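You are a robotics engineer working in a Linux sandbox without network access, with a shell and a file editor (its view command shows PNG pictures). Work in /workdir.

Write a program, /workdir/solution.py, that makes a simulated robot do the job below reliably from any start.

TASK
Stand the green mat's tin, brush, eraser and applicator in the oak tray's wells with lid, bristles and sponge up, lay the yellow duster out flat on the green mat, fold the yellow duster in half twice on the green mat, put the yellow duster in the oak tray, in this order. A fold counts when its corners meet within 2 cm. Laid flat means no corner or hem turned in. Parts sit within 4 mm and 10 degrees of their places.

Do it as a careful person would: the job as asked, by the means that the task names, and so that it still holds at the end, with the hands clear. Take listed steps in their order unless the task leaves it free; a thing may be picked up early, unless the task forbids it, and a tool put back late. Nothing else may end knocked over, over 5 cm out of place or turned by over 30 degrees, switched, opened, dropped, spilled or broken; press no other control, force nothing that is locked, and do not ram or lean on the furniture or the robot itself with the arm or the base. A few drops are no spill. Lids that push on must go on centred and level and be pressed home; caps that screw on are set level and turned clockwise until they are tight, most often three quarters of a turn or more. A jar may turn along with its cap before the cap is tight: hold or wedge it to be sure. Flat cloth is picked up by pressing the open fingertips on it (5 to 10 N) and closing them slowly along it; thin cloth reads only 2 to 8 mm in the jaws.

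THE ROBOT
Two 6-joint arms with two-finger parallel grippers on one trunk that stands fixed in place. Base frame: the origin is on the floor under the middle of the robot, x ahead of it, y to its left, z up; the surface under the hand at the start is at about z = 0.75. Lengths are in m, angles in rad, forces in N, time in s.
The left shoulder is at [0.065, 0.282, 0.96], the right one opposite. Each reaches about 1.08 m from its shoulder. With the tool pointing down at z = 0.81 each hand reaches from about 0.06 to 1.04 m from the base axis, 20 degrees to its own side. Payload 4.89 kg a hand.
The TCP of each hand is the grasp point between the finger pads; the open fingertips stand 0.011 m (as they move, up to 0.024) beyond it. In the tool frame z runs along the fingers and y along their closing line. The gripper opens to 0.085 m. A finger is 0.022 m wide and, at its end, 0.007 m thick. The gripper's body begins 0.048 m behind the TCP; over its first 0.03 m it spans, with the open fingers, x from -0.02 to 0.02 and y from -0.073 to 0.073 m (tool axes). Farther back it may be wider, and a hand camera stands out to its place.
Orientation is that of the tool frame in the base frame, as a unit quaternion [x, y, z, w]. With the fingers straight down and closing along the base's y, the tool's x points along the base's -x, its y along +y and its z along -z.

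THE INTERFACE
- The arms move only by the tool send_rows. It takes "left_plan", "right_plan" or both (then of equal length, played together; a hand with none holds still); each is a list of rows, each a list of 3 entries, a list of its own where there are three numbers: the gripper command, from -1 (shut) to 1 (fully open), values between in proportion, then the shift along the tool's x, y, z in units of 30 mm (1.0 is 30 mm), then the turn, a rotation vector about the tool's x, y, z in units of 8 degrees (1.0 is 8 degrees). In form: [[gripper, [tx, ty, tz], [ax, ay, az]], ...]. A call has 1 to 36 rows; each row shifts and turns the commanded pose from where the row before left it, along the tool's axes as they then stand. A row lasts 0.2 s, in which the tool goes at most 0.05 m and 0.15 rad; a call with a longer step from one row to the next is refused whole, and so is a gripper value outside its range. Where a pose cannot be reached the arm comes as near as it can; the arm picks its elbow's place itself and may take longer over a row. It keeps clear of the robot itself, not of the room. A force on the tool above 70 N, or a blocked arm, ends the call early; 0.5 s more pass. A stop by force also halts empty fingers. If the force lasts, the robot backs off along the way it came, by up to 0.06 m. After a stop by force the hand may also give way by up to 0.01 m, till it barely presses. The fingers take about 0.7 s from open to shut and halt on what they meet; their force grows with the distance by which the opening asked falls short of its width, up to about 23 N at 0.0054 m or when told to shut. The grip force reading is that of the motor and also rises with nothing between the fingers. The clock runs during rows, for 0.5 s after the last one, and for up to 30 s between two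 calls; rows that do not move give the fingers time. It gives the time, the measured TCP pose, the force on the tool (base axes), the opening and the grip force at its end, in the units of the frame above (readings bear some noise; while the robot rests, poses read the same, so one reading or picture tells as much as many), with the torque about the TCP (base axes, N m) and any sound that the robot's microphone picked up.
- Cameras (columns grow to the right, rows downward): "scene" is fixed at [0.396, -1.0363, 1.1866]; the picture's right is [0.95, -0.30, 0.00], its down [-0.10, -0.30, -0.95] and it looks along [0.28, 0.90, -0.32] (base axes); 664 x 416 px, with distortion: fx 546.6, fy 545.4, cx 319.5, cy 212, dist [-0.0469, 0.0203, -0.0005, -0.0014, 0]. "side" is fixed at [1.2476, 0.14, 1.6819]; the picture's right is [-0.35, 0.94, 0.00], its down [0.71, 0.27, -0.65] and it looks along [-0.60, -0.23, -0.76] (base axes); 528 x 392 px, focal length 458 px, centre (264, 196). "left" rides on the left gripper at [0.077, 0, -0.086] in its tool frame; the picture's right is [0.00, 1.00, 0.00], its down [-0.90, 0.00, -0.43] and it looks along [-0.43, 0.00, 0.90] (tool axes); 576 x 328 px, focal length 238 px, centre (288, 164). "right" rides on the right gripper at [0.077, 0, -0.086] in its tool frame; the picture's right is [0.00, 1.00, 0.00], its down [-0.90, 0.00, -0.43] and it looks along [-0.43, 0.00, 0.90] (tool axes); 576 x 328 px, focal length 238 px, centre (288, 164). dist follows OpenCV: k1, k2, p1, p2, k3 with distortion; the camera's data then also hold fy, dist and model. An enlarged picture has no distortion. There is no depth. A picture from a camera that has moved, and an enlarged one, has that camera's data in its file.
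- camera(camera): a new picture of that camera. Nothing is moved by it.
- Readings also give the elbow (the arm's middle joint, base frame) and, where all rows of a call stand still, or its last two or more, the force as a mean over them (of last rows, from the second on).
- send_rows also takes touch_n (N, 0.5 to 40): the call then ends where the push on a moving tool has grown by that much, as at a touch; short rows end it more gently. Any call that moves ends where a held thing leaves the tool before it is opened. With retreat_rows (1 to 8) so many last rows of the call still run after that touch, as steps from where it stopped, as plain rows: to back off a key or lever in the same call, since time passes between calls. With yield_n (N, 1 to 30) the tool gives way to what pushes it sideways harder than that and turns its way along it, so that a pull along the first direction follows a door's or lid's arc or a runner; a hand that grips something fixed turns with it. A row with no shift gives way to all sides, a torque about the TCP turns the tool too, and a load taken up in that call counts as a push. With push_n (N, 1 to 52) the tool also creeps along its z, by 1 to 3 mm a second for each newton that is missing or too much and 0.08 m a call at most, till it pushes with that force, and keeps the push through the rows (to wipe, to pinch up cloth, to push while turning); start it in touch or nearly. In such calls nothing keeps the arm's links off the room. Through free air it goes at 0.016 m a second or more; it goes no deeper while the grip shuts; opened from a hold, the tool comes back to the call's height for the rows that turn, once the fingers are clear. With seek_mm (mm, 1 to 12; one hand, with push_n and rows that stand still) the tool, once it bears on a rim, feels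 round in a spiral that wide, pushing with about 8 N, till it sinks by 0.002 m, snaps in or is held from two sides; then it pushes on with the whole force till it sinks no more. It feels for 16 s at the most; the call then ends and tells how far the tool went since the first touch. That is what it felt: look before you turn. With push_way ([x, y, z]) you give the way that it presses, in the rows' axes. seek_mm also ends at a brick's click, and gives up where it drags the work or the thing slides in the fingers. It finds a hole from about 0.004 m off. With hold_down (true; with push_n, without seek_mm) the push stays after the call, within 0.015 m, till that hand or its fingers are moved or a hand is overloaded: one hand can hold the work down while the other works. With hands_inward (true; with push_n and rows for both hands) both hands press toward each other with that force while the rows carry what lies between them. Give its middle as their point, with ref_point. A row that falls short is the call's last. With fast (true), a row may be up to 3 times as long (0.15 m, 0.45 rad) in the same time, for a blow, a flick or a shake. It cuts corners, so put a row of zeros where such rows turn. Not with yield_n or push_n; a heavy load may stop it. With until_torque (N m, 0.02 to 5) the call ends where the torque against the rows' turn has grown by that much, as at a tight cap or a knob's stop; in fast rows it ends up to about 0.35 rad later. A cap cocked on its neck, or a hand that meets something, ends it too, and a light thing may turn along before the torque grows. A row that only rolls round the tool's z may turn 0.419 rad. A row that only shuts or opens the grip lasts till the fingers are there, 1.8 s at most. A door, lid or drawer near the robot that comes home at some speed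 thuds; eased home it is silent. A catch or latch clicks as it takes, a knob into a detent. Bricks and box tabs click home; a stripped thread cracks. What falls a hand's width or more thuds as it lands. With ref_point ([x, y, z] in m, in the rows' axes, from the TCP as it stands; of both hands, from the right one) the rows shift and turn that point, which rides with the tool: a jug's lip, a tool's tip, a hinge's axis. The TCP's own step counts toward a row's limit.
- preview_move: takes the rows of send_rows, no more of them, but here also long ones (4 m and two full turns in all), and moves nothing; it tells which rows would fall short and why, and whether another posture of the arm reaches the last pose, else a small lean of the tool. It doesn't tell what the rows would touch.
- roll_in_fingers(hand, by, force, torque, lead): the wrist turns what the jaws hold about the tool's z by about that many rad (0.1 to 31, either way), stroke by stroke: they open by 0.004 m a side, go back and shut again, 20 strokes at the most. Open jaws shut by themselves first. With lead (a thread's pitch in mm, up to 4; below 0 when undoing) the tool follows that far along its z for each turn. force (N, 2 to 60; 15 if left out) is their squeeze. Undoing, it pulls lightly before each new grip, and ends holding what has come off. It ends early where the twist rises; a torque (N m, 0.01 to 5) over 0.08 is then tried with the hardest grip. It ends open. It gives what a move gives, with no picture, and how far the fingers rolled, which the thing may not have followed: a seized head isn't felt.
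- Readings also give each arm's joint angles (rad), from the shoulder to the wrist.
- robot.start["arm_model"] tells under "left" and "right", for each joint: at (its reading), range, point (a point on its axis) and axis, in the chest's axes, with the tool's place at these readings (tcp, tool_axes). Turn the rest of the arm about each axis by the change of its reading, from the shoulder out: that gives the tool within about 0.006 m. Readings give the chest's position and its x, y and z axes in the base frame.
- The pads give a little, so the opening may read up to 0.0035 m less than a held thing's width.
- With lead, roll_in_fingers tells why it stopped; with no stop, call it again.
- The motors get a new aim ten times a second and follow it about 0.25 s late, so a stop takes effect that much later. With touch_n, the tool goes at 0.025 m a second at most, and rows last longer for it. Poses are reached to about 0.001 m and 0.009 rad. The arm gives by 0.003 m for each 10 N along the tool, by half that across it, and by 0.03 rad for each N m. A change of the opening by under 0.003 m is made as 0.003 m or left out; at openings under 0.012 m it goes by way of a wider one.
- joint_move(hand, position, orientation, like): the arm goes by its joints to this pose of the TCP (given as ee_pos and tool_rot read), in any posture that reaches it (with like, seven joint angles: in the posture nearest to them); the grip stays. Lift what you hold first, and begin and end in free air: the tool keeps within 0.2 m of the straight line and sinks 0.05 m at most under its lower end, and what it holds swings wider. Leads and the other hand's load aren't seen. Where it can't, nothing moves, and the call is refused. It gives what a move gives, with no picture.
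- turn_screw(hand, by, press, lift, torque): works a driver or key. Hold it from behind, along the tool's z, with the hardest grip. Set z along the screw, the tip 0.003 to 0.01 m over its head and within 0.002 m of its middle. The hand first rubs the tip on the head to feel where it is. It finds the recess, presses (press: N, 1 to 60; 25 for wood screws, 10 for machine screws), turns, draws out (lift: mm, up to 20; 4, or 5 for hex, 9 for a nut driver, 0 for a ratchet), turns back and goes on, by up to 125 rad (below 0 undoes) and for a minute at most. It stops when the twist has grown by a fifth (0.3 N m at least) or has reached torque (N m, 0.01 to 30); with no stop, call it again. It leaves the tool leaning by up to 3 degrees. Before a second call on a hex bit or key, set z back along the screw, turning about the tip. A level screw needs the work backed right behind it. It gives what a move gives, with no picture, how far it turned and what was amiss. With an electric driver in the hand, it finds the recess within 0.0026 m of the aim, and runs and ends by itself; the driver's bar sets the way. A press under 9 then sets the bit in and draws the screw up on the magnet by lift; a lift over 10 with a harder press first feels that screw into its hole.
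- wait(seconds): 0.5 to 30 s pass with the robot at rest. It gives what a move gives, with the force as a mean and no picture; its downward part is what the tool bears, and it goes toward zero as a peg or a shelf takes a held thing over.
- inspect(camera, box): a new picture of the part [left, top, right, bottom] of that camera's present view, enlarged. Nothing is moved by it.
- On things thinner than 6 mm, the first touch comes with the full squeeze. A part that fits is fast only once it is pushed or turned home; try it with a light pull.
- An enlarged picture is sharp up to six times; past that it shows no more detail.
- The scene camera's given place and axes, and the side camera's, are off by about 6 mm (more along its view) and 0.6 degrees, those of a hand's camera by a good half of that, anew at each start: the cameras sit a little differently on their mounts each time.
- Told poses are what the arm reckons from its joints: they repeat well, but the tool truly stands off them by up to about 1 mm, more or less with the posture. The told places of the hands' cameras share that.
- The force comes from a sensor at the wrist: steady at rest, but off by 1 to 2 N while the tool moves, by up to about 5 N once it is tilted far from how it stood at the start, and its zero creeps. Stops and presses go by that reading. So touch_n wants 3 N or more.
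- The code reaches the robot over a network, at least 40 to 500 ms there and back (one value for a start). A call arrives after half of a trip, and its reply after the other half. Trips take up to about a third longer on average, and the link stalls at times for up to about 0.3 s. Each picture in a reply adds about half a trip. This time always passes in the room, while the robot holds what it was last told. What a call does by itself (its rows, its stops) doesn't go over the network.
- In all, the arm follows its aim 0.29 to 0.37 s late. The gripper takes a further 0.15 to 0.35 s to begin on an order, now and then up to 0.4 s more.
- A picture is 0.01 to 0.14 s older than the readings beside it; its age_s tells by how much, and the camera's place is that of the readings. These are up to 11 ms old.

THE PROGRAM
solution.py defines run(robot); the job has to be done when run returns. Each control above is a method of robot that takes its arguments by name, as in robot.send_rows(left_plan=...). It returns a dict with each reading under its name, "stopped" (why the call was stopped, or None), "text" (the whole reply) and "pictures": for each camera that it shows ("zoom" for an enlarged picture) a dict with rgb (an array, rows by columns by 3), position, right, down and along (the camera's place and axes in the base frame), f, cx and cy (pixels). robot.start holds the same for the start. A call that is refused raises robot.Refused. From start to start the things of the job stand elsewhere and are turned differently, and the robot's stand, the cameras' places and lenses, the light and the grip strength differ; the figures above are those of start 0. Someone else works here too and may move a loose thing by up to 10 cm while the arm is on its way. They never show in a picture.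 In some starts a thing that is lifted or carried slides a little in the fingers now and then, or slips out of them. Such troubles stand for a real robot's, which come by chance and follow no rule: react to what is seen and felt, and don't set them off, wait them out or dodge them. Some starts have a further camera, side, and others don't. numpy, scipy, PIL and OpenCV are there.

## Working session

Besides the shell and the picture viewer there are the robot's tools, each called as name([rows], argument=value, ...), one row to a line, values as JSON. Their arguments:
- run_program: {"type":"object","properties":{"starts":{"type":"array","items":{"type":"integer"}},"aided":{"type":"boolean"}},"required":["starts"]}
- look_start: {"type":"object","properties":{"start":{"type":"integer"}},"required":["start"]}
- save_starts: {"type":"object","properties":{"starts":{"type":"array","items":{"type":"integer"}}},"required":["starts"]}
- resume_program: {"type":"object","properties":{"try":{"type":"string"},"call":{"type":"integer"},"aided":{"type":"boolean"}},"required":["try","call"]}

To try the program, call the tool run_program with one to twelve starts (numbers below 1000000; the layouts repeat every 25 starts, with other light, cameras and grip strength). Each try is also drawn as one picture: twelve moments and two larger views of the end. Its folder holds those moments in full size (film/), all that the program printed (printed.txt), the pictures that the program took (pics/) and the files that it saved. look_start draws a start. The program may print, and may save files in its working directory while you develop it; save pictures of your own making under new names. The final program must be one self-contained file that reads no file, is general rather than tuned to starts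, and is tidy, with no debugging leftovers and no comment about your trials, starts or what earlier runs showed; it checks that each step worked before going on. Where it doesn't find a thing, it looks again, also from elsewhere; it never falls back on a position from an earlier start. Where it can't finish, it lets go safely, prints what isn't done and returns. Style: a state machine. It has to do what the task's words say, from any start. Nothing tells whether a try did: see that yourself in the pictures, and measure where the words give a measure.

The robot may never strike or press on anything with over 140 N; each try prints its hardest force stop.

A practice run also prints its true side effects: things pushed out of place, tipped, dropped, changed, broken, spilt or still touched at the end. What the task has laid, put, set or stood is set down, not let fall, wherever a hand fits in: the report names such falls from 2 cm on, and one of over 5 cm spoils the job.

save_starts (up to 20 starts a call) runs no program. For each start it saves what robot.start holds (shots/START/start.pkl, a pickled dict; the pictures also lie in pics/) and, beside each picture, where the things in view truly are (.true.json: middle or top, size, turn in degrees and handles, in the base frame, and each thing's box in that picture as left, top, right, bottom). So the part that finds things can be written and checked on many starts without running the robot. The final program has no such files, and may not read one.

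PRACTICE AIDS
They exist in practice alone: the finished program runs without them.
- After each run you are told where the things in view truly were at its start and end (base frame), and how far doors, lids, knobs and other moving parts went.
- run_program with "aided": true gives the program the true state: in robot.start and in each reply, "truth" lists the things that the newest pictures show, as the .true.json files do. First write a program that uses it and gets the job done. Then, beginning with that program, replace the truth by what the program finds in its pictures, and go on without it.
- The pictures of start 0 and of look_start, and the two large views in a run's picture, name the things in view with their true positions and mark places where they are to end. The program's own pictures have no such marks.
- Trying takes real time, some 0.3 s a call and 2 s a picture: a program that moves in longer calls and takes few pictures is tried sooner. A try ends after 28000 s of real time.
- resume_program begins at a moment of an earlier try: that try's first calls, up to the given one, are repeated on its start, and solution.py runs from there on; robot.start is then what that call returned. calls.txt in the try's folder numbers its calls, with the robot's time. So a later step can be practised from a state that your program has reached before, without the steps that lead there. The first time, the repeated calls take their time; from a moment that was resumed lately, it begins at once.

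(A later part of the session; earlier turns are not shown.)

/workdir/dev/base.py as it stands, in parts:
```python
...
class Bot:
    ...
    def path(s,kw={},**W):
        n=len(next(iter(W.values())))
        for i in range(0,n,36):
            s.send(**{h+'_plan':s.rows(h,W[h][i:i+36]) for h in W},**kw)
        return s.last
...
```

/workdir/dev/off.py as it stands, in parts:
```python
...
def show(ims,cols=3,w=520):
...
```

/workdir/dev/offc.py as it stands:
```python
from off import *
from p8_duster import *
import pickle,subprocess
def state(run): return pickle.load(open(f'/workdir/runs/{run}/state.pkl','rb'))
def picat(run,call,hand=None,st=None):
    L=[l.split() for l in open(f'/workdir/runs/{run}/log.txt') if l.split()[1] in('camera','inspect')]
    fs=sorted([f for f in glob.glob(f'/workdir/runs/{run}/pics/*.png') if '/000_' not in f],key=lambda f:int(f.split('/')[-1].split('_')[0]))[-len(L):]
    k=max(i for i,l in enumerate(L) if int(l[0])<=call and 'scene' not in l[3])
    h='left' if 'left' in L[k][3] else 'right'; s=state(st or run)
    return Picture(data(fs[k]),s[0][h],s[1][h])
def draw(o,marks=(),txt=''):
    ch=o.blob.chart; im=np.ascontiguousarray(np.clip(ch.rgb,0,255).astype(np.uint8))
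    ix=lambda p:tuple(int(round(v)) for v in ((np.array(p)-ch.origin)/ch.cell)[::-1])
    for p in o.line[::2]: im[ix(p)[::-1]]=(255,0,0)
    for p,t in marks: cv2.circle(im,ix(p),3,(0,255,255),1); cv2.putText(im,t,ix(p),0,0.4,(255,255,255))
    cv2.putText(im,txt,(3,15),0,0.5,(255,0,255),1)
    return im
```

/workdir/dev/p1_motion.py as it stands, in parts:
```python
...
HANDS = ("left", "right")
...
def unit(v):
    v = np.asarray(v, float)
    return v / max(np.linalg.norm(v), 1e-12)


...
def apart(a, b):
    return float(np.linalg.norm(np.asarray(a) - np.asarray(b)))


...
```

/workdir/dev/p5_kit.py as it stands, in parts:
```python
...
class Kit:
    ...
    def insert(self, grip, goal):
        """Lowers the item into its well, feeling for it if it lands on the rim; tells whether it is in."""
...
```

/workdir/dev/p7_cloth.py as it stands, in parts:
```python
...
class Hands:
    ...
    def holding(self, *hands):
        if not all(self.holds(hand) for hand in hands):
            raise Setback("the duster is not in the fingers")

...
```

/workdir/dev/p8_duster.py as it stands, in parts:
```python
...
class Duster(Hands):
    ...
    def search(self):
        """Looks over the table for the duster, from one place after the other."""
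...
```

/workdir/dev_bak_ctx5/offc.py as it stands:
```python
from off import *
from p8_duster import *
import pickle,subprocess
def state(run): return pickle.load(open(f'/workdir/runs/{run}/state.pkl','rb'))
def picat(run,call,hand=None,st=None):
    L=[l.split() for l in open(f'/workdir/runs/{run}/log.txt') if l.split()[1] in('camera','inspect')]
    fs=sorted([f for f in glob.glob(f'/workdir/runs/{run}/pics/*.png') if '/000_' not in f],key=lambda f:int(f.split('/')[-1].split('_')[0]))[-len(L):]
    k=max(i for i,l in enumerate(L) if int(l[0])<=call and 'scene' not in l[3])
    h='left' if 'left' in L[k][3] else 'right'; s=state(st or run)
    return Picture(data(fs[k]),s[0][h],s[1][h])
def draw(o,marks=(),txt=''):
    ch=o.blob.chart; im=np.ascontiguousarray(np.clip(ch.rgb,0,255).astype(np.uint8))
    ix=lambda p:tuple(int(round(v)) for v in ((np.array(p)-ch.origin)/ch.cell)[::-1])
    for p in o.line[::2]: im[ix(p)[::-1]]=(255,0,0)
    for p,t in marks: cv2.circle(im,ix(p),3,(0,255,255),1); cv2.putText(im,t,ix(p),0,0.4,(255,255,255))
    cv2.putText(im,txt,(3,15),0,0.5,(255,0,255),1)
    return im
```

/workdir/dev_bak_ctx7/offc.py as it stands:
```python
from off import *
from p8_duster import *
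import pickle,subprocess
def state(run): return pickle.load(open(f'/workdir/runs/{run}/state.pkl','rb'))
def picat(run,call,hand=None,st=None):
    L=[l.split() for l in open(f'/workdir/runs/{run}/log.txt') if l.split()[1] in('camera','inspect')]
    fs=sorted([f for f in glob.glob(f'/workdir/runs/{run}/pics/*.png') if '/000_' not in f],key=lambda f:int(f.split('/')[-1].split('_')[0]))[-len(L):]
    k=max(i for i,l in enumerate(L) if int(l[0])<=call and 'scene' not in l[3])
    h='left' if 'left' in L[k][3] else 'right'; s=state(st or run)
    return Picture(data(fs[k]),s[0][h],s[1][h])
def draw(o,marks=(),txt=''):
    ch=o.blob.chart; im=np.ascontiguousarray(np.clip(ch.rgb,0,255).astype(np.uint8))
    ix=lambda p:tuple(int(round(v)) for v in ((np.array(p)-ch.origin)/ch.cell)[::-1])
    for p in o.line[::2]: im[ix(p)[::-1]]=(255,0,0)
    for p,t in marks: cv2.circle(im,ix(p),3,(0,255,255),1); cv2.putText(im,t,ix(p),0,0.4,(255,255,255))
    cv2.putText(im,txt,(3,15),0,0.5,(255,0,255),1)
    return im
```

```bash
cd /workdir; for s in 1 4 6 15; do echo == $s; grep -A900 'STATE prepare' runs/070_start$s/notes.txt | grep 'STATE\|pinched\|SETB\|lay \|length' | cut -c1-100 | awk '{ $2=""; printf "%s | ", $0} END {print ""}' | sed 's/STATE /\n/g; s/a hand was stopped: stopped in//g; s/the duster is not in the fingers/NOT/g; s/: the held thing[^|]*/ LEFT /g'; done
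```

```text
== 1
125  
prepare | 144  
spread | 155  pinched [[left 0.002 7 0]] | 166  length 0.3443 | 174  
lay_out | 181  lay True [-0.045 -0.09] 0.3452 | 185  pinched [[left 0.0081 7.2 0] [right 0 6.4 0]] | 185  SETBACK NOT | 188  
lay_out | 195  lay True [-0.045 -0.09] 0.3452 | 199  pinched [[left 0.0081 7.3 0] [right 0.0075 7.6 0]] | 205  
lay_out | 209  lay True [-0.045 -0.09] 0.3452 | 213  pinched [[left 0.0032 8 0.36] [right 0.0012 6.1 0]] | 214  SETBACK  row 4 (right hand) LEFT | 217  
lay_out | 221  lay True [-0.045 -0.09] 0.3452 | 225  pinched [[left 0.0032 7.3 0.21] [right 0 8.3 0]] | 225  SETBACK NOT | 228  
lay_out | 232  lay False [-0.1327 -0.095] 5.345 | 236  pinched [[left 0.0023 7.9 0] [right 0.002 6.8 0]] | 242  
lay_out | 246  
spread | 257  pinched [[right 0.002 8 0]] | 268  length 0.3537 | 276  
lay_out | 283  lay False [-0.1327 -0.095] 5.345 | 287  pinched [[left 0.0012 8.5 0] [right 0.0009 6.7 0]] | 288  SETBACK  row 5 (left hand) LEFT | 296  
lay_out | 306  
spread | 320  pinched [[left 0.0012 6 0]] | 321  SETBACK  row 22 (left hand) LEFT | 324  
spread | 335  pinched [[left 0.0023 5.9 0]] | 346  length 0.3894 | 354  
lay_out | 361  lay False [-0.1327 -0.095] 5.345 | 365  pinched [[left 0.0023 7.3 0] [right 0.0029 7.3 0]] | 371  
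lay_out | 375  lay False [-0.1327 -0.095] 5.345 | 379  pinched [[left 0.0023 7.1 0] [right 0.0072 8.1 0]] | 385  
lay_out | 392  lay True [-0.045 -0.09] 0.3452 | 396  pinched [[left 0.002 6.1 0] [right 0.0075 7 0]] | 402  
lay_out | 406  lay False [-0.1327 -0.095] 5.345 | 410  pinched [[left 0.0023 6.6 0] [right 0.0023 5.7 0]] | 416  
lay_out | 420  lay True [-0.045 -0.09] 0.3452 | 424  pinched [[left 0.002 8.3 0.15] [right 0.0067 6.3 0]] | 425  SETBACK  row 4 (left hand) LEFT | 428  
lay_out | 432  
spread | 443  pinched [[right 0.0012 5.8 0]] | 453  length 0.3602 | 461  
lay_out | 468  
spread | 482  pinched [[left 0.0012 8.4 0]] | 485  SETBACK the duster is not seen to hang from the hand | 492  
spread | 503  pinched [[left 0.0081 5.3 0]] | 513  length 0.2843 | 528  length 0.3381 | 536  
lay_out | 543  lay False [-0.1327 -0.095] 5.345 | 547  pinched [[left 0.0029 8.1 0] [right 0.0081 6.2 0]] | 553  
lay_out | 557  lay True [-0.045 -0.09] 0.3452 | 561  pinched [[left 0 7.2 0] [right 0.0084 6.3 0]] | 561  SETBACK NOT | 564  
lay_out | 568  lay True [-0.045 -0.09] 0.3452 | 572  pinched [[left 0 6.9 0] [right 0.0081 6.7 0]] | 572  SETBACK NOT | 575  
lay_out | 579  lay True [-0.045 -0.09] 0.3452 | 583  pinched [[left 0 6.1 0] [right 0.002 8.5 0]] | 583  SETBACK NOT | 586  
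lay_out | 590  lay False [-0.1327 -0.095] 5.345 | 594  pinched [[left 0.0081 8.1 0] [right 0.0032 6.2 0]] | 595  SETBACK  row 4 (left hand) LEFT | 603  
lay_out | 607  
spread | 615  pinched [[right 0.0023 7.6 0]] | 625  length 0.392 | 633  
lay_out | 640  lay False [-0.1327 -0.095] 5.345 | 644  pinched [[left 0.0029 6.3 0] [right 0.0023 5.8 0]] | 650  
lay_out | 654  lay True [-0.045 -0.09] 0.3452 | 658  pinched [[left 0.0023 6.5 0.24] [right 0.0032 7.6 0]] | 664  
lay_out | 668  
smooth | 692  
fold | 696  pinched [[left 0.002 7.2 0] [right 0.0023 6.4 0]] | 731  
find_stack | 735  
put_away | 744  fold pinched left 0.0032 [0.7933 -0.1437 0.7714] | 745  TRUTH pinched [[672 -195 760] [683 -194 767] [680 -195 763] [678 -199 759]] open 0.23 | 750  
check_tray | 754  
finish | 
== 4
180  
prepare | 184  
spread | 195  pinched [[left 0.0028 8.6 0]] | 206  length 0.3178 | 221  length 0.3353 | 229  
lay_out | 233  lay False [-0.09665 -0.13] 25 | 237  pinched [[left 0.0084 5.7 0.12] [right 0 6.8 0]] | 237  SETBACK NOT | 240  
lay_out | 244  lay False [-0.09665 -0.13] 25 | 248  pinched [[left 0.0024 6.7 0.09] [right 0 8.5 0]] | 248  SETBACK NOT | 251  
lay_out | 255  lay False [-0.09665 -0.13] 25 | 259  pinched [[left 0.0064 7 0.15] [right 0.0012 6.1 0]] | 260  SETBACK  row 3 (right hand) LEFT | 263  
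lay_out | 267  lay False [-0.09665 -0.13] 25 | 271  pinched [[left 0.0076 6.4 0.21] [right 0.0076 8.4 0]] | 277  
lay_out | 281  lay True [-0.03275 -0.095] 5 | 285  pinched [[left 0.0016 7.6 0.33] [right 0.0024 7 0]] | 286  SETBACK  row 4 (left hand) LEFT | 289  
lay_out | 293  
spread | 307  pinched [[right 0.002 6.6 0]] | 339  SETBACK the duster's lowest corner was missed | 347  
spread | 355  pinched [[right 0.0028 8.2 0]] | 365  length 0.2907 | 380  length 0.3516 | 388  
lay_out | 395  lay True [-0.03275 -0.095] 5 | 399  pinched [[left 0.002 8.1 0.09] [right 0.002 5.8 0]] | 405  
lay_out | 412  
spread | 420  pinched [[right 0.0024 7.1 0.21]] | 431  length 0.3117 | 446  length 0.3072 | 461  length 0.2527 | 497  SETBACK the duster's lowest corner was missed | 
== 6
123  
prepare | 142  
spread | 153  pinched [[left 0.002 6.4 0]] | 164  length 0.3559 | 172  
lay_out | 179  lay True [-0.045 -0.105] 0 | 183  pinched [[left 0.0044 5.3 0] [right 0.0084 5.9 0]] | 189  
lay_out | 193  lay True [-0.045 -0.105] 0 | 197  pinched [[left 0.0028 6.5 0.3] [right 0 8.2 0]] | 197  SETBACK NOT | 200  
lay_out | 204  lay True [-0.045 -0.105] 0 | 208  pinched [[left 0.0028 6.3 0.3] [right 0 7.4 0]] | 208  SETBACK NOT | 211  
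lay_out | 215  lay True [-0.045 -0.105] 0 | 219  pinched [[left 0.0032 7.8 0.3] [right 0 7 0]] | 219  SETBACK NOT | 222  
lay_out | 226  lay True [-0.045 -0.105] 0 | 230  pinched [[left 0.0032 8 0.33] [right 0.0076 5.5 0]] | 231  SETBACK  row 5 (right hand) LEFT | 234  
lay_out | 238  
spread | 246  pinched [[right 0.0028 7.3 0]] | 257  length 0.3273 | 272  length 0.2963 | 287  length 0.341 | 295  
lay_out | 299  lay True [-0.045 -0.105] 0 | 303  pinched [[left 0.0044 6.8 0] [right 0.0016 6.9 0]] | 304  SETBACK  row 3 (right hand) LEFT | 312  
lay_out | 316  
spread | 324  pinched [[right 0.004 7.3 0]] | 334  length 0.269 | 349  length 0.3182 | 364  length 0.3337 | 379  length 0.3407 | 387  
lay_out | 391  lay False [-0.112 -0.125] 15 | 395  pinched [[left 0.0028 6.4 0] [right 0.0028 8.3 0]] | 401  SETBACK  row 1 (left hand): the arm was blocked (arm near th | 404  
lay_out | 408  lay True [-0.045 -0.105] 0 | 412  pinched [[left 0.0032 7.4 0.06] [right 0.008 7 0]] | 418  
lay_out | 422  
smooth | 446  lay True [-0.045 -0.105] 0 | 450  pinched [[left 0.0016 6.7 0] [right 0.0012 7.3 0]] | 451  SETBACK  row 3 (right hand) LEFT | 454  
lay_out | 458  
smooth | 485  lay True [-0.045 -0.105] 0 | 489  pinched [[left 0 6.7 0] [right 0.0084 7.2 0]] | 489  SETBACK NOT | 492  
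lay_out | 496  
smooth | 523  lay True [-0.045 -0.105] 0 | 527  pinched [[left 0.0012 6.5 0] [right 0.008 6.9 0]] | 528  SETBACK  row 3 (left hand) LEFT | 536  
lay_out | 540  
spread | 548  pinched [[left 0.0024 5.4 0]] | 558  length 0.3519 | 566  
lay_out | 570  
spread | 578  pinched [[right 0.0044 7.2 0]] | 588  length 0.3821 | 596  
lay_out | 600  
spread | 608  pinched [[left 0.0016 5.7 0]] | 618  length 0.3197 | 633  length 0.3256 | 648  length 0.3454 | 656  
lay_out | 660  lay False [-0.112 -0.125] 15 | 664  pinched [[left 0.0032 6.5 0] [right 0 8.7 0]] | 664  SETBACK NOT | 667  
lay_out | 671  lay False [-0.112 -0.125] 15 | 675  pinched [[left 0.004 5.7 0] [right 0 8.7 0]] | 675  SETBACK NOT | 678  
lay_out | 682  lay False [-0.112 -0.125] 15 | 686  pinched [[left 0.0036 7.6 0] [right 0 7 0]] | 686  SETBACK NOT | 689  
lay_out | 693  lay False [-0.112 -0.125] 15 | 697  pinched [[left 0.0032 6.8 0] [right 0 7.8 0]] | 697  SETBACK NOT | 700  
lay_out | 704  lay False [-0.112 -0.125] 15 | 708  pinched [[left 0.0044 6.9 0] [right 0 8.5 0]] | 708  SETBACK NOT | 711  
lay_out | 715  
spread | 726  pinched [[right 0.0024 8.3 0]] | 736  length 0.3551 | 744  
lay_out | 748  lay False [-0.112 -0.125] 15 | 752  pinched [[left 0.0032 6.7 0] [right 0 7.2 0]] | 752  SETBACK NOT | 755  
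lay_out | 759  lay False [-0.112 -0.125] 15 | 763  pinched [[left 0.0028 6.6 0] [right 0 5.8 0]] | 763  SETBACK NOT | 
== 15
123  
prepare | 142  
spread | 153  pinched [[left 0.0015 7.5 0]] | 164  length 0.3409 | 172  
lay_out | 179  lay True [-0.03275 -0.1] 4.458 | 183  pinched [[left 0 6.2 0] [right 0.0081 8.3 0]] | 183  SETBACK NOT | 186  
lay_out | 190  lay True [-0.03275 -0.1] 4.458 | 194  pinched [[left 0 6.3 0] [right 0.0019 6.8 0]] | 194  SETBACK NOT | 197  
lay_out | 201  lay True [-0.03275 -0.1] 4.458 | 205  pinched [[left 0.0011 6 0] [right 0.0019 7.3 0]] | 206  SETBACK  row 3 (left hand) LEFT | 214  
lay_out | 218  
spread | 226  pinched [[left 0.0019 7.6 0]] | 236  length 0.367 | 244  
lay_out | 251  lay False [-0.09665 -0.135] 24.46 | 255  pinched [[left 0.0022 7.5 0] [right 0.003 6.9 0]] | 261  
lay_out | 265  lay True [-0.03275 -0.1] 4.458 | 269  pinched [[left 0.0019 8.3 0.18] [right 0 6.7 0]] | 269  SETBACK NOT | 272  
lay_out | 276  lay True [-0.03275 -0.1] 4.458 | 280  pinched [[left 0.0022 7.1 0.18] [right 0 6.8 0]] | 280  SETBACK NOT | 283  
lay_out | 287  lay True [-0.03275 -0.1] 4.458 | 291  pinched [[left 0.0015 7 0.18] [right 0.0015 8 0]] | 292  SETBACK  row 4 (right hand) LEFT | 295  
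lay_out | 299  lay True [-0.03275 -0.1] 4.458 | 303  pinched [[left 0.0019 7 0.15] [right 0.0022 8.5 0]] | 304  SETBACK NOT | 312  
lay_out | 316  
spread | 324  pinched [[left 0.0037 6.3 0]] | 344  length 0.2946 | 359  length 0.3481 | 367  
lay_out | 371  lay True [-0.03275 -0.1] 4.458 | 375  pinched [[left 0.0019 6.7 0] [right 0.0081 6.9 0]] | 381  
lay_out | 385  lay False [-0.09665 -0.135] 24.46 | 389  pinched [[left 0.003 6.1 0] [right 0.0022 10.8 0]] | 395  
lay_out | 399  
spread | 410  pinched [[right 0.003 5.9 0]] | 420  length 0.3675 | 428  
lay_out | 435  lay False [-0.09665 -0.135] 24.46 | 439  pinched [[left 0.003 6.4 0] [right 0.0019 6.8 0]] | 445  
lay_out | 449  lay True [-0.03275 -0.1] 4.458 | 453  pinched [[left 0.0019 7.2 0] [right 0.0011 6.2 0]] | 454  SETBACK  row 3 (right hand) LEFT | 462  
lay_out | 466  
spread | 474  pinched [[left 0.003 6.8 0]] | 505  SETBACK the duster's lowest corner was missed | 512  
spread | 520  pinched [[left 0.0015 6.1 0]] | 521  SETBACK NOT | 524  
spread | 532  pinched [[left 0.0022 6.8 0]] | 563  SETBACK the duster's lowest corner was missed | 570  
spread | 578  pinched [[left 0.0033 7.3 0]] | 588  length 0.3638 | 596  
lay_out | 600  lay False [-0.09665 -0.135] 24.46 | 604  pinched [[left 0.0019 7 0] [right 0.0081 7.3 0]] | 610  
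lay_out | 614  lay True [-0.03275 -0.1] 4.458 | 618  pinched [[left 0 7.4 0] [right 0.0019 7.1 0]] | 618  SETBACK NOT | 621  
lay_out | 625  lay True [-0.03275 -0.1] 4.458 | 629  pinched [[left 0.0007 6.7 0] [right 0.0078 7 0]] | 629  SETBACK NOT | 632  
lay_out | 636  lay True [-0.03275 -0.1] 4.458 | 640  pinched [[left 0.0078 6.8 0] [right 0.0078 6.1 0]] | 646  
lay_out | 650  
smooth | 674  
fold | 678  pinched [[left 0.0044 6.6 0.15] [right 0.0019 6.6 0]] | 713  
find_stack | 717  
put_away | 726  fold pinched right 0.003 [0.7794 -0.2047 0.7697] | 727  TRUTH pinched [[650 -264 769] [649 -269 760] [656 -263 759] [670 -264 760]] open 0.25 | 732  
check_tray | 736  
finish | 
```

```bash
cd /workdir; grep -n -B2 -A22 'def hem_grips\|def lay_by_hem' dev_bak_ctx7/p8_duster.py | cut -c1-170 | head -70; sed -n 186,189p runs/070_start0/log.txt | cut -c1-700; ls runs/070_start0/pics | tail -3; cat dev/mont.py
```

```text
182-        self.slide_out({hand: frame.axes[0] for hand in HANDS})
183-
184:    def hem_grips(self, right, left):
185-        """Where the hands pinch a hem's two corners, and the way from the hem into the cloth."""
186-        way = unit(left.point - right.point)
187-        inward = across(way)
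188-        ends = [right.point + way * INSET + inward * 0.015, left.point - way * INSET + inward * 0.015]
189-        if way @ self.kit.mat.out((-0.5, 1.0)) - way @ self.kit.mat.centre < 0:
190-            ends.reverse()
191-        return {"right": ends[0], "left": ends[1]}, inward
192-
193:    def lay_by_hem(self):
194-        """Lays the duster out by the best hem that both hands can pinch; tells whether there was one."""
195-        def lean(hem):
196-            grips, inward = self.hem_grips(*hem[1:])
197-            return max(pinch_pose(hand, grips[hand], heading(across(inward)), MAT_Z, 0.04)[1] for hand in HANDS)
198-        hems = [hem for hem in self.outline.hems() if lean(hem) < 0.6]
199-        note("hems", [(hem[0], lean(hem), hem[1].point, hem[2].point) for hem in self.outline.hems()])  # dbg
200-        if not hems:
201-            return False
202-        hem = min(hems, key=lambda hem: hem[0] + 0.02 * lean(hem) + 0.005 * self.hem_grips(*hem[1:])[1][0])
203-        grips, inward = self.hem_grips(*hem[1:])
204-        clean = hem[0] < 0.025 and inward @ across(grips["left"] - grips["right"]) > 0
205-        frame = self.flat_place() if clean else self.rough_place()
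206-        note("lay", clean, self.kit.mat.into(frame.centre), math.degrees(frame.angle), self.lay_strain(frame, HEM_LAY))  # dbg
207-        self.lift_and_lay(grips, 0.036, inward * 0.09, frame, HEM_LAY)
208-        return True
209-
210-    def measure(self, half, angle, tag):
211-        frame, size, corners = self.see(half).box(angle)
212-        note(tag, "box", frame.centre, math.degrees(frame.angle), size * 1000, "corners", (np.abs(corners) - size / 2) * 1000, "fill", self.outline.area / size.prod()
213-        truth(self.rig, tag)  # dbg
214-        return frame, size, corners
215-
186 send_rows {'left_plan': 18, 'right_plan': 18} real=3.1 stopped=None time=311.0 left_ee_pos=[0.4914, -0.1844, 0.8228] left_wrist_force=[-0.7, -0.2, -0.1] left_finger_gap=0.0316 left_finger_force=0.0 right_ee_pos=[0.7342, -0.2892, 0.8222] right_wrist_force=[0.9, -0.4, -0.3] right_finger_gap=0.0316 right_finger_force=0.0
187 send_rows {'left_plan': 4, 'right_plan': 4} real=3.0 stopped=None time=312.6 left_ee_pos=[0.4916, -0.1849, 0.7836] left_wrist_force=[-0.4, -0.5, 1.6] left_finger_gap=0.0316 left_finger_force=0.1 right_ee_pos=[0.7351, -0.2894, 0.7837] right_wrist_force=[-1.1, -0.1, 5.0] right_finger_gap=0.0316 right_finger_force=0.1
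188 send_rows {'left_plan': 6, 'right_plan': 6, 'push_n': 7} real=35.7 stopped=None time=320.5 left_ee_pos=[0.4926, -0.1844, 0.7841] left_wrist_force=[1.0, 2.1, 8.1] left_mean force=[1.0, 2.43, 6.95] left_finger_gap=0.002 left_finger_force=6.3 right_ee_pos=[0.7353, -0.2892, 0.7842] right_wrist_force=[-0.7, 0.3, 6.9] right_mean force=[0.07, 0.34, 6.8] right_finger_gap=0.0 right_finger_force=2.0
189 camera {'camera': 'scene'} real=1.4 stopped=None taken=
667_scene.png
675_scene.json
675_scene.png
import sys, cv2, numpy as np, os
def mont(files,out,cols=3,w=None):
    ims=[]
    for f in files:
        im=cv2.imread(f) if isinstance(f,str) else f
        if w: im=cv2.resize(im,(w,int(im.shape[0]*w/im.shape[1])),interpolation=cv2.INTER_AREA if w<im.shape[1] else cv2.INTER_CUBIC)
        if isinstance(f,str): cv2.putText(im,os.path.basename(f)[:-4],(3,14),0,0.5,(255,0,255),1)
        ims.append(im)
    H=max(i.shape[0] for i in ims); W=max(i.shape[1] for i in ims)
    rows=(len(ims)+cols-1)//cols
    M=np.zeros((rows*H,cols*W,3),np.uint8)
    for k,i in enumerate(ims): M[k//cols*H:k//cols*H+i.shape[0],k%cols*W:k%cols*W+i.shape[1]]=i
    cv2.imwrite(out,M)
if __name__=='__main__':
    mont(sys.argv[3:],'/tmp/m.png',int(sys.argv[1]),int(sys.argv[2]) or None)
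```

```bash
cd /workdir/dev; cat > /tmp/t2.py <<'EOF'
import sys; sys.path.insert(0,'/workdir/dev')
import builtins,re
builtins.note=lambda *a:None; builtins.truth=lambda *a:None
from offc import *
def cases(run):
    N=[l for l in open(f'/workdir/runs/{run}/notes.txt')]
    LOG={int(l.split()[0]):l for l in open(f'/workdir/runs/{run}/log.txt')}
    out=[]
    for k,l in enumerate(N):
        if 'pinched [[left' in l and 'right' in l and ' lay ' in N[k-1]:
            call=int(l.split()[0])
            pos={h:np.array(eval(re.search(h+r'_ee_pos=(\[.*?\])',LOG[call-1]).group(1))) for h in HANDS}
            F={h:eval(re.search(h+r'_wrist_force=(\[.*?\])',LOG[call-1]).group(1))[2] for h in HANDS}
            g=dict(zip(HANDS,[float(v) for v in re.findall(r'(?:left|right) ([\d.]+)',l)]))
            nxt=N[k+1]
            ok={h:g[h]>.0008 and not(f'({h} hand): the held' in nxt) for h in HANDS}
            hems=[]
            j=k-2
            while ' hem ' in N[j]:
                v=[float(x) for x in re.findall(r'-?[\d.]+(?:e-?\d+)?',N[j].split(' hem ')[1])]; hems.append(v); j-=1
            h=min(hems,key=lambda v:apart(v[2:4],pos['left'][:2])+apart(v[4:6],pos['right'][:2]))
            T=next(N[i] for i in range(k,0,-1) if 'TRUTH box' in N[i]); C=np.array([float(x) for x in re.findall(r'-?\d+',T.split('box')[1].split('open')[0])]).reshape(4,3)/1000
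            for hand,grip in(('left',h[2:4]),('right',h[4:6])): out.append(dict(run=run,call=call,hand=hand,grip=np.array(grip),inward=np.array(h[6:8]),gap=g[hand],ok=ok[hand],C=C,F=F[hand],other=np.array(h[4:6] if hand=='left' else h[2:4])))
    return out
A=[c for s in(0,1,4,6,15,20) for c in cases(f'070_start{s}')]
pickle.dump(A,open('/tmp/A.pkl','wb'))
rows=[]
for c in A:
    w=unit(c['other']-c['grip']); k=np.argmin(np.linalg.norm(c['C'][:,:2]-c['grip'],axis=1)); d=c['grip']-c['C'][k,:2]
    rows.append((round(d@c['inward']*1000),round(d@w*1000),round((c['C'][k,2]-.759)*1000),c['gap'],c['ok'],c['run'][9:],c['call'],c['hand'][0]))
for r in sorted(rows): print(*r,end=' | ')
print(np.mean([c['ok'] for c in A]),len(A))
EOF
python3 /tmp/t2.py
```

```text
-17 19 5 0.002 True 0 402 l | -16 8 10 0.0023 True 1 236 l | -5 1 2 0.0023 True 1 410 r | 0 15 22 0.0022 True 15 389 r | 3 13 10 0.003 True 15 389 l | 3 15 1 0.002 True 1 236 r | 4 7 20 0.0023 True 1 410 l | 6 14 8 0.0024 True 0 402 r | 8 14 1 0.0023 True 1 644 r | 9 14 0 0.0 False 6 675 r | 13 -14 1 0.0084 True 6 183 r | 15 -16 1 0.0081 True 15 604 r | 16 10 21 0.0019 True 15 618 r | 16 11 12 0.0023 True 1 658 l | 17 1 0 0.0029 True 1 547 l | 17 9 13 0.0032 True 1 658 r | 17 9 20 0.0009 True 1 287 r | 17 10 20 0.0024 True 0 481 r | 18 5 11 0.0 False 0 520 r | 18 6 0 0.0 False 6 664 r | 18 8 0 0.0 False 0 188 r | 18 10 11 0.0019 True 15 303 l | 18 11 10 0.0023 True 1 365 l | 18 11 11 0.0016 True 6 450 l | 18 11 12 0.0 False 6 197 r | 19 1 0 0.0 False 6 686 r | 19 6 17 0.0016 True 0 377 l | 19 9 13 0.0081 True 1 547 r | 19 10 10 0.0022 True 15 280 l | 19 11 8 0.0023 True 1 379 l | 19 11 12 0.0078 True 15 640 r | 19 11 14 0.0 False 0 213 r | 19 12 4 0.0 False 1 561 l | 19 12 5 0.0012 False 6 527 l | 19 12 5 0.002 False 1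 424 l | 19 13 7 0.0012 False 1 287 l | 19 13 8 0.0019 True 15 269 l | 19 13 8 0.0024 True 0 531 l | 19 13 11 0.0078 True 15 629 r | 19 15 1 0.0 False 1 572 l | 19 15 1 0.0075 True 1 396 r | 19 15 1 0.008 True 6 527 r | 19 17 1 0.0036 True 0 388 r | 20 -1 1 0.0 False 6 752 r | 20 0 0 0.0 False 6 763 r | 20 1 0 0.0 False 6 708 r | 20 11 11 0.003 True 15 255 r | 20 12 6 0.0 False 6 489 l | 20 12 9 0.0024 True 0 531 r | 20 13 7 0.0032 True 0 506 r | 20 14 1 0.0032 True 1 213 l | 20 14 1 0.0081 False 1 594 l | 20 14 1 0.0084 True 6 489 r | 20 14 3 0.0007 False 15 629 l | 20 14 4 0.0084 True 1 561 r | 20 15 1 0.0019 True 15 194 r | 21 2 0 0.0 False 6 697 r | 21 5 14 0.0032 True 6 664 l | 21 10 9 0.0015 True 15 291 l | 21 11 3 0.002 True 1 583 r | 21 12 2 0.0081 True 1 572 r | 21 12 3 0.0032 True 1 594 r | 21 12 5 0.0019 True 15 453 l | 21 12 5 0.0036 True 0 520 l | 21 13 1 0.0 False 1 185 r | 21 13 1 0.0 False 1 583 l | 21 13 1 0.0012 False 6 450 r | 21 13 1 0.002 True 1 396 l | 21 13 1 0.0024 True 4 285 r | 21 13 1 0.0028 True 6 395 r | 21 13 1 0.0032 True 1 225 l | 21 13 1 0.0032 True 6 230 l | 21 13 1 0.0044 True 6 183 l | 21 13 1 0.0072 True 1 379 r | 21 13 1 0.0075 True 1 199 r | 21 13 2 0.0028 True 6 208 l | 21 13 2 0.0078 True 15 640 l | 21 14 1 0.0 False 1 225 r | 21 14 1 0.0 False 15 183 l | 21 14 1 0.0064 True 0 224 l | 21 14 1 0.0067 True 1 424 r | 21 14 2 0.0 False 0 495 l | 21 14 3 0.0 False 6 208 r | 21 14 3 0.0 False 6 219 r | 21 14 6 0.0032 True 0 495 r | 21 15 1 0.008 True 6 412 r | 21 15 1 0.0081 True 15 375 r | 21 15 1 0.0084 True 0 213 l | 21 15 11 0.0029 True 1 644 l | 21 16 1 0.0015 False 15 291 r | 21 16 1 0.0015 False 20 239 r | 21 16 1 0.0019 True 15 205 r | 21 16 1 0.0022 True 15 303 r | 22 -10 1 0.008 True 0 199 r | 22 -4 9 0.0019 True 15 439 r | 22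 -2 25 0.0028 True 0 416 l | 22 8 9 0.0032 True 6 752 l | 22 11 7 0.0024 True 0 481 l | 22 12 1 0.0029 True 1 365 r | 22 12 1 0.0032 True 6 219 l | 22 12 3 0.0 False 15 618 l | 22 13 1 0.0 False 0 377 r | 22 13 1 0.0 False 15 194 l | 22 13 1 0.0011 False 15 205 l | 22 13 1 0.0012 False 1 213 r | 22 13 1 0.0028 True 6 197 l | 22 13 3 0.0 False 0 416 r | 22 14 1 0.0011 False 15 453 r | 22 14 1 0.0081 True 15 183 r | 22 14 3 0.0076 False 6 230 r | 22 14 4 0.0 False 0 224 r | 22 15 1 0.0 False 15 280 r | 22 15 1 0.0 False 20 228 r | 22 15 1 0.0016 False 6 303 r | 22 15 1 0.0081 True 1 185 l | 22 17 1 0.0016 False 4 285 l | 23 11 5 0.002 True 0 388 l | 23 12 5 0.008 True 0 235 r | 23 13 1 0.0 False 15 269 r | 23 13 1 0.0 False 4 248 r | 23 13 1 0.0024 True 0 199 l | 23 13 1 0.0032 True 6 412 l | 23 13 1 0.0036 True 0 506 l | 23 14 1 0.0012 False 4 259 r | 23 15 1 0.002 True 4 399 l | 23 15 1 0.008 True 0 427 r | 24 12 1 0.002 True 0 188 l | 24 12 1 0.0024 True 0 235 l | 24 12 5 0.0024 True 4 248 l | 24 13 3 0.002 True 4 399 r | 24 14 1 0.0076 True 4 271 r | 25 10 4 0.0022 True 15 255 l | 25 11 5 0.0084 True 4 237 l | 25 12 1 0.0 False 4 237 r | 25 12 1 0.0044 True 6 303 l | 25 13 3 0.0064 True 4 259 l | 25 14 1 0.0081 True 1 199 l | 26 -7 2 0.0024 True 0 427 l | 26 3 0 0.0019 True 15 604 l | 26 3 13 0.0028 True 6 395 l | 26 9 4 0.0028 True 6 763 l | 26 10 7 0.004 True 6 675 l | 26 13 -2 0.0076 True 4 271 l | 27 4 11 0.0019 True 15 375 l | 27 11 5 0.0036 True 6 686 l | 28 8 2 0.003 True 15 439 l | 29 12 4 0.0044 True 6 708 l | 31 11 4 0.0032 True 6 697 l | 32 7 1 0.0059 True 20 239 l | 34 4 1 0.004 True 20 228 l | 0.6933333333333334 150
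```

```bash
cd /workdir; for s in 6 1 15; do grep -A12 'STATE smooth' runs/070_start$s/notes.txt | grep 'box\|STATE sm' | cut -c1-250; grep -B3 'STATE smooth' runs/070_start$s/notes.txt | grep box | cut -c1-250; done
```

```text
422 t=1004 STATE smooth
445 t=1056 box [0.7011 -0.3291] 3.212 [283.8 293.5] corners [[12.78 -5.868] [-2.198 -14.41] [-1.797 1.733] [9.251 -9.458]] fill 1.002
446 t=1056    TRUTH box [[555 -476 767] [835 -455 759] [833 -172 760] [545 -203 770]] open 0.95 top 0.776 d01 12 23 30 02 13 [281 283 290 273 412 384]
457 t=1086 box [0.7002 -0.3295] 3.6 [284.7 292.1] corners [[11.54 -6.126] [-3.046 -14.79] [-1.923 -1.571] [6.298 -9.428]] fill 1
458 t=1086    TRUTH box [[556 -477 767] [834 -454 759] [832 -176 760] [544 -204 766]] open 0.95 top 0.776 d01 12 23 30 02 13 [279 278 289 273 408 383]
458 t=1086 STATE smooth
484 t=1144 box [0.7001 -0.3293] 3.48 [285.5 292.4] corners [[11.72 -7.253] [-3.122 -14.9] [-2.966 -0.2519] [5.865 -9.979]] fill 1
485 t=1144    TRUTH box [[555 -476 764] [834 -454 759] [832 -176 760] [544 -204 765]] open 0.95 top 0.776 d01 12 23 30 02 13 [280 278 289 272 408 383]
495 t=1170 box [0.7005 -0.3309] 3.696 [286.2 289.4] corners [[11.74 -6.932] [-3.145 -16.16] [-0.7122 -3.393] [4.001 -8.171]] fill 1
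496 t=1170 STATE smooth
522 t=1228 box [0.7003 -0.3305] 3.652 [286.9 289.5] corners [[11.08 -6.833] [-3.284 -15.87] [-1.647 3.191] [3.879 -8.399]] fill 1.001
523 t=1228    TRUTH box [[555 -477 764] [835 -453 759] [834 -175 760] [546 -204 764]] open 0.94 top 0.775 d01 12 23 30 02 13 [281 278 289 273 411 382]
539 t=1275 box [0.6951 -0.2861] 44.4 [117.4 156.6] corners [[-10.01 -2.493] [-19.9 8.655] [-11.96 -25.93] [29.86 30.98]] fill 1.085
421 t=1004 box [0.7015 -0.3276] 2.806 [279.6 291.2] corners [[7.812 0.2932] [-3.844 -13.2] [-2.124 3.034] [-1.124 -6.498]] fill 0.9987
422 t=1004    TRUTH box [[568 -477 782] [842 -454 759] [833 -172 760] [565 -202 787]] open 0.92 top 0.787 d01 12 23 30 02 13 [276 282 271 275 405 376]
457 t=1086 box [0.7002 -0.3295] 3.6 [284.7 292.1] corners [[11.54 -6.126] [-3.046 -14.79] [-1.923 -1.571] [6.298 -9.428]] fill 1
458 t=1086    TRUTH box [[556 -477 767] [834 -454 759] [832 -176 760] [544 -204 766]] open 0.95 top 0.776 d01 12 23 30 02 13 [279 278 289 273 408 383]
495 t=1170 box [0.7005 -0.3309] 3.696 [286.2 289.4] corners [[11.74 -6.932] [-3.145 -16.16] [-0.7122 -3.393] [4.001 -8.171]] fill 1
496 t=1170    TRUTH box [[555 -477 764] [834 -453 759] [836 -183 760] [546 -205 764]] open 0.94 top 0.775 d01 12 23 30 02 13 [280 270 291 272 407 380]
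668 t=1599 STATE smooth
691 t=1651 box [0.8038 -0.1727] 3.219 [293.3 293.6] corners [[1.229 -2.081] [-5.956 -0.8] [-0.594 3.196] [-2.312 -8.452]] fill 1.002
692 t=1651    TRUTH box [[663 -326 760] [650 -44 760] [940 -15 763] [953 -312 760]] open 0.97 top 0.77 d01 12 23 30 02 13 [282 291 297 290 416 405]
667 t=1599 box [0.804 -0.1722] 2.974 [292.4 293.8] corners [[0.6818 -0.9334] [-7.047 -0.8037] [-2.819 1.874] [-0.2037 -11.4]] fill 0.9999
668 t=1599    TRUTH box [[663 -326 760] [650 -48 766] [936 -17 766] [951 -311 760]] open 0.97 top 0.773 d01 12 23 30 02 13 [278 288 294 288 412 400]
650 t=1572 STATE smooth
673 t=1624 box [0.8122 -0.2536] 0.577 [289.0 297.7] corners [[5.804 -11.14] [-8.203 -0.0005488] [-0.07537 -5.061] [4.828 1.666]] fill 1.001
674 t=1624    TRUTH box [[665 -106 768] [955 -112 768] [952 -403 760] [662 -392 760]] open 0.97 top 0.77 d01 12 23 30 02 13 [290 291 290 286 413 405]
649 t=1572 box [0.8132 -0.2538] 0.6413 [287.4 297.8] corners [[1.368 -13.95] [-6.862 0.4621] [-3.737 -6.184] [-1.758 -0.7354]] fill 0.9969
650 t=1572    TRUTH box [[676 -108 773] [952 -116 771] [951 -402 765] [669 -390 760]] open 0.96 top 0.773 d01 12 23 30 02 13 [276 286 282 282 403 394]
```

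```bash
cd /workdir; for s in 1 15; do grep -A60 'STATE fold' runs/070_start$s/notes.txt | cut -c1-250; done
```

```text
692 t=1651 STATE fold
692 t=1651 strip [-0.04 -0.06] -0.194
696 t=1669 pinched [[left 0.002 7.2 0] [right 0.0023 6.4 0]]
699 t=1676    TRUTH hang [[935 -320 790] [648 -271 793] [643 -245 791] [926 -317 797]] open 0.1 top 0.934 d01 12 23 30 02 13 [291 27 292 12 301 282]
703 t=1684    TRUTH strip [[949 -247 773] [663 -195 763] [654 -195 760] [944 -247 772]] open 0.51 top 0.78 d01 12 23 30 02 13 [291 9 295 5 300 286]
705 t=1694 flag [0.7012 -0.1494 0.9162] [0.6772 -0.1401 0.809]
707 t=1694    TRUTH flag [[932 -224 772] [668 -156 791] [682 -124 786] [927 -227 772]] open 0.32 top 0.927 d01 12 23 30 02 13 [273 35 266 6 270 269]
709 t=1700 clamp [0.698 -0.1449 0.7976] 0.002
711 t=1700    TRUTH clamp [[932 -225 772] [681 -142 788] [676 -140 786] [926 -227 772]] open 0.3 top 0.927 d01 12 23 30 02 13 [265 6 265 6 270 260]
714 t=1710    TRUTH hang [[579 -184 787] [550 -222 1069] [547 -224 1073] [573 -182 794]] open 0.09 top 1.082 d01 12 23 30 02 13 [286 5 283 9 291 279]
716 t=1718    TRUTH hover [[674 -194 760] [754 -222 850] [750 -223 853] [674 -192 761]] open 0.28 top 0.861 d01 12 23 30 02 13 [124 5 123 2 124 123]
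717 t=1718 resting [0.6755 -0.1921] [0.684 -0.05096] [-5.689 -45.49] [3.671 95.63] 0.1414
718 t=1722 down [0.6992 -0.06599 0.7746] [0.7076 -0.1856 0.7779]
719 t=1722    TRUTH down [[674 -194 760] [696 -197 786] [692 -198 789] [674 -193 761]] open 0.26 top 0.796 d01 12 23 30 02 13 [34 5 34 1 34 34]
724 t=1732 box [0.7528 -0.1305] -4.487 [150.7 149.8] corners [[-2.378 -5.723] [-1.564 -0.4552] [-3.263 -1.144] [-2.075 -1.659]] fill 0.998
725 t=1732    TRUTH box [[674 -194 760] [687 -193 769] [676 -191 765] [673 -193 760]] open 0.26 top 0.778 d01 12 23 30 02 13 [16 12 6 1 6 17]
731 t=1747 STATE find_stack
734 t=1752 box [0.7527 -0.1308] -4.893 [150.4 150.0] corners [[-2.502 -4.129] [-2.892 -0.08296] [-3.136 -1.197] [-2.191 -0.9929]] fill 0.9988
735 t=1752    TRUTH box [[674 -194 760] [677 -191 768] [675 -191 763] [673 -195 760]] open 0.26 top 0.774 d01 12 23 30 02 13 [9 5 5 1 4 10]
735 t=1752 STATE put_away
738 t=1759 tray left [912.4 125.0] -0.0001183 0.3317
738 t=1759 sled [[0.795 left -1.571] [10.79 left 1.571] [2.187 right -1.571] [1 right 1.571]]
744 t=1780 fold pinched left 0.0032 [0.7933 -0.1437 0.7714]
745 t=1780    TRUTH pinched [[672 -195 760] [683 -194 767] [680 -195 763] [678 -199 759]] open 0.23 top 0.793 d01 12 23 30 02 13 [13 5 6 7 9 11]
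748 t=1792    TRUTH in [[1008 47 766] [1010 68 773] [1006 56 769] [1010 53 766]] open 0.24 top 0.806 d01 12 23 30 02 13 [22 13 6 6 10 17]
750 t=1797 STATE check_tray
753 t=1802 box [0.9405 0.1257] -1.721 [149.9 151.5] corners [[-1.508 -0.9801] [-5.863 -2.201] [-2.013 -5.607] [0.1698 -6.219]] fill 0.9938
754 t=1802    TRUTH box [[1009 48 766] [1011 69 773] [1006 57 769] [1011 54 766]] open 0.25 top 0.789 d01 12 23 30 02 13 [22 14 7 6 10 17]
754 t=1802 STATE finish
674 t=1624 STATE fold
674 t=1624 strip [-0.04 -0.07] -0.2095
678 t=1641 pinched [[left 0.0044 6.6 0.15] [right 0.0019 6.6 0]]
681 t=1649    TRUTH hang [[630 -319 799] [639 -310 794] [921 -374 790] [918 -375 792]] open 0.1 top 0.936 d01 12 23 30 02 13 [14 289 4 293 296 286]
685 t=1658    TRUTH strip [[649 -238 774] [652 -243 761] [938 -305 761] [936 -302 766]] open 0.5 top 0.782 d01 12 23 30 02 13 [14 293 6 294 297 290]
687 t=1667 flag [0.6979 -0.2011 0.9145] [0.6754 -0.1917 0.809]
689 t=1667    TRUTH flag [[645 -211 795] [657 -203 788] [921 -286 760] [918 -285 763]] open 0.3 top 0.929 d01 12 23 30 02 13 [16 278 4 285 288 275]
691 t=1673 clamp [0.6964 -0.1972 0.7977] 0.0019
693 t=1673    TRUTH clamp [[657 -189 790] [665 -182 789] [919 -287 760] [916 -285 763]] open 0.27 top 0.929 d01 12 23 30 02 13 [11 276 5 278 281 273]
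696 t=1683    TRUTH hang [[535 -264 1087] [534 -266 1085] [569 -257 802] [572 -258 804]] open 0.08 top 1.091 d01 12 23 30 02 13 [3 285 4 285 287 284]
698 t=1692    TRUTH hover [[736 -266 866] [735 -268 865] [669 -264 762] [678 -264 762]] open 0.27 top 0.87 d01 12 23 30 02 13 [2 122 9 119 124 118]
699 t=1692 resting [0.6712 -0.2657] [0.6821 -0.1204] [-4.231 -72.69] [5.322 72.64] 0.1456
700 t=1695 down [0.6956 -0.1404 0.7742] [0.7025 -0.2572 0.7779]
701 t=1695    TRUTH down [[678 -266 802] [678 -267 800] [669 -264 762] [678 -264 762]] open 0.25 top 0.806 d01 12 23 30 02 13 [2 39 9 40 41 38]
706 t=1706 box [0.74 -0.2023] -1.984 [153.0 154.6] corners [[-5.285 -6.403] [-0.263 -3.464] [-5.919 -1.718] [-1 -8.59]] fill 0.9907
707 t=1706    TRUTH box [[669 -268 770] [667 -271 760] [669 -265 761] [678 -265 760]] open 0.26 top 0.776 d01 12 23 30 02 13 [11 6 9 14 9 13]
713 t=1721 STATE find_stack
716 t=1726 box [0.738 -0.2024] -2.549 [152.5 154.8] corners [[-1.645 -6.003] [-3.867 -0.01371] [-5.11 -1.114] [-1.348 -8.65]] fill 0.9933
717 t=1726    TRUTH box [[662 -267 769] [661 -271 760] [668 -265 760] [678 -265 759]] open 0.27 top 0.776 d01 12 23 30 02 13 [10 9 10 19 11 18]
717 t=1726 STATE put_away
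720 t=1733 tray left [911.5 75.35] 0.0009282 0.3463
720 t=1733 sled [[1.285 left -1.571] [11.29 left 1.571] [1.01 right -1.571] [0.5385 right 1.571]]
726 t=1752 fold pinched right 0.003 [0.7794 -0.2047 0.7697]
727 t=1752    TRUTH pinched [[650 -264 769] [649 -269 760] [656 -263 759] [670 -264 760]] open 0.25 top 0.783 d01 12 23 30 02 13 [10 9 14 22 12 22]
730 t=1766    TRUTH in [[1046 25 781] [1052 25 771] [1050 23 769] [1048 27 768]] open 0.22 top 0.824 d01 12 23 30 02 13 [12 3 5 13 13 5]
732 t=1770 STATE check_tray
735 t=1778 box [0.9743 0.0803] 9.065 [151.2 144.2] corners [[3.61 -6.243] [-4.793 -2.481] [-1.951 5.793] [-3.36 -7.325]] fill 1.013
736 t=1778    TRUTH box [[1046 24 785] [1052 25 770] [1052 21 769] [1050 25 767]] open 0.25 top 0.786 d01 12 23 30 02 13 [16 4 5 18 17 4]
736 t=1778 STATE finish
```

```bash
cd /workdir/dev; cat > /tmp/t3.py <<'EOF'
import sys; sys.path.insert(0,'/workdir/dev')
from offc import *
ims=[]
for a in sys.argv[3:]:
    run,calls=a.split(':')
    for c in calls.split(','):
        p=picat(run,int(c)); im=np.ascontiguousarray(np.clip(p.rgb,0,255).astype(np.uint8)); cv2.putText(im,f'{run[9:]}:{c}',(3,18),0,0.7,(255,0,255),2); ims.append(im)
show(ims,int(sys.argv[1]),int(sys.argv[2]))
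EOF
cp /tmp/t3.py pa.py; python3 pa.py 3 576 070_start6:421,445,522 070_start1:667,691 070_start15:649,673 070_start0:208,230
```

```text
(no output)
```

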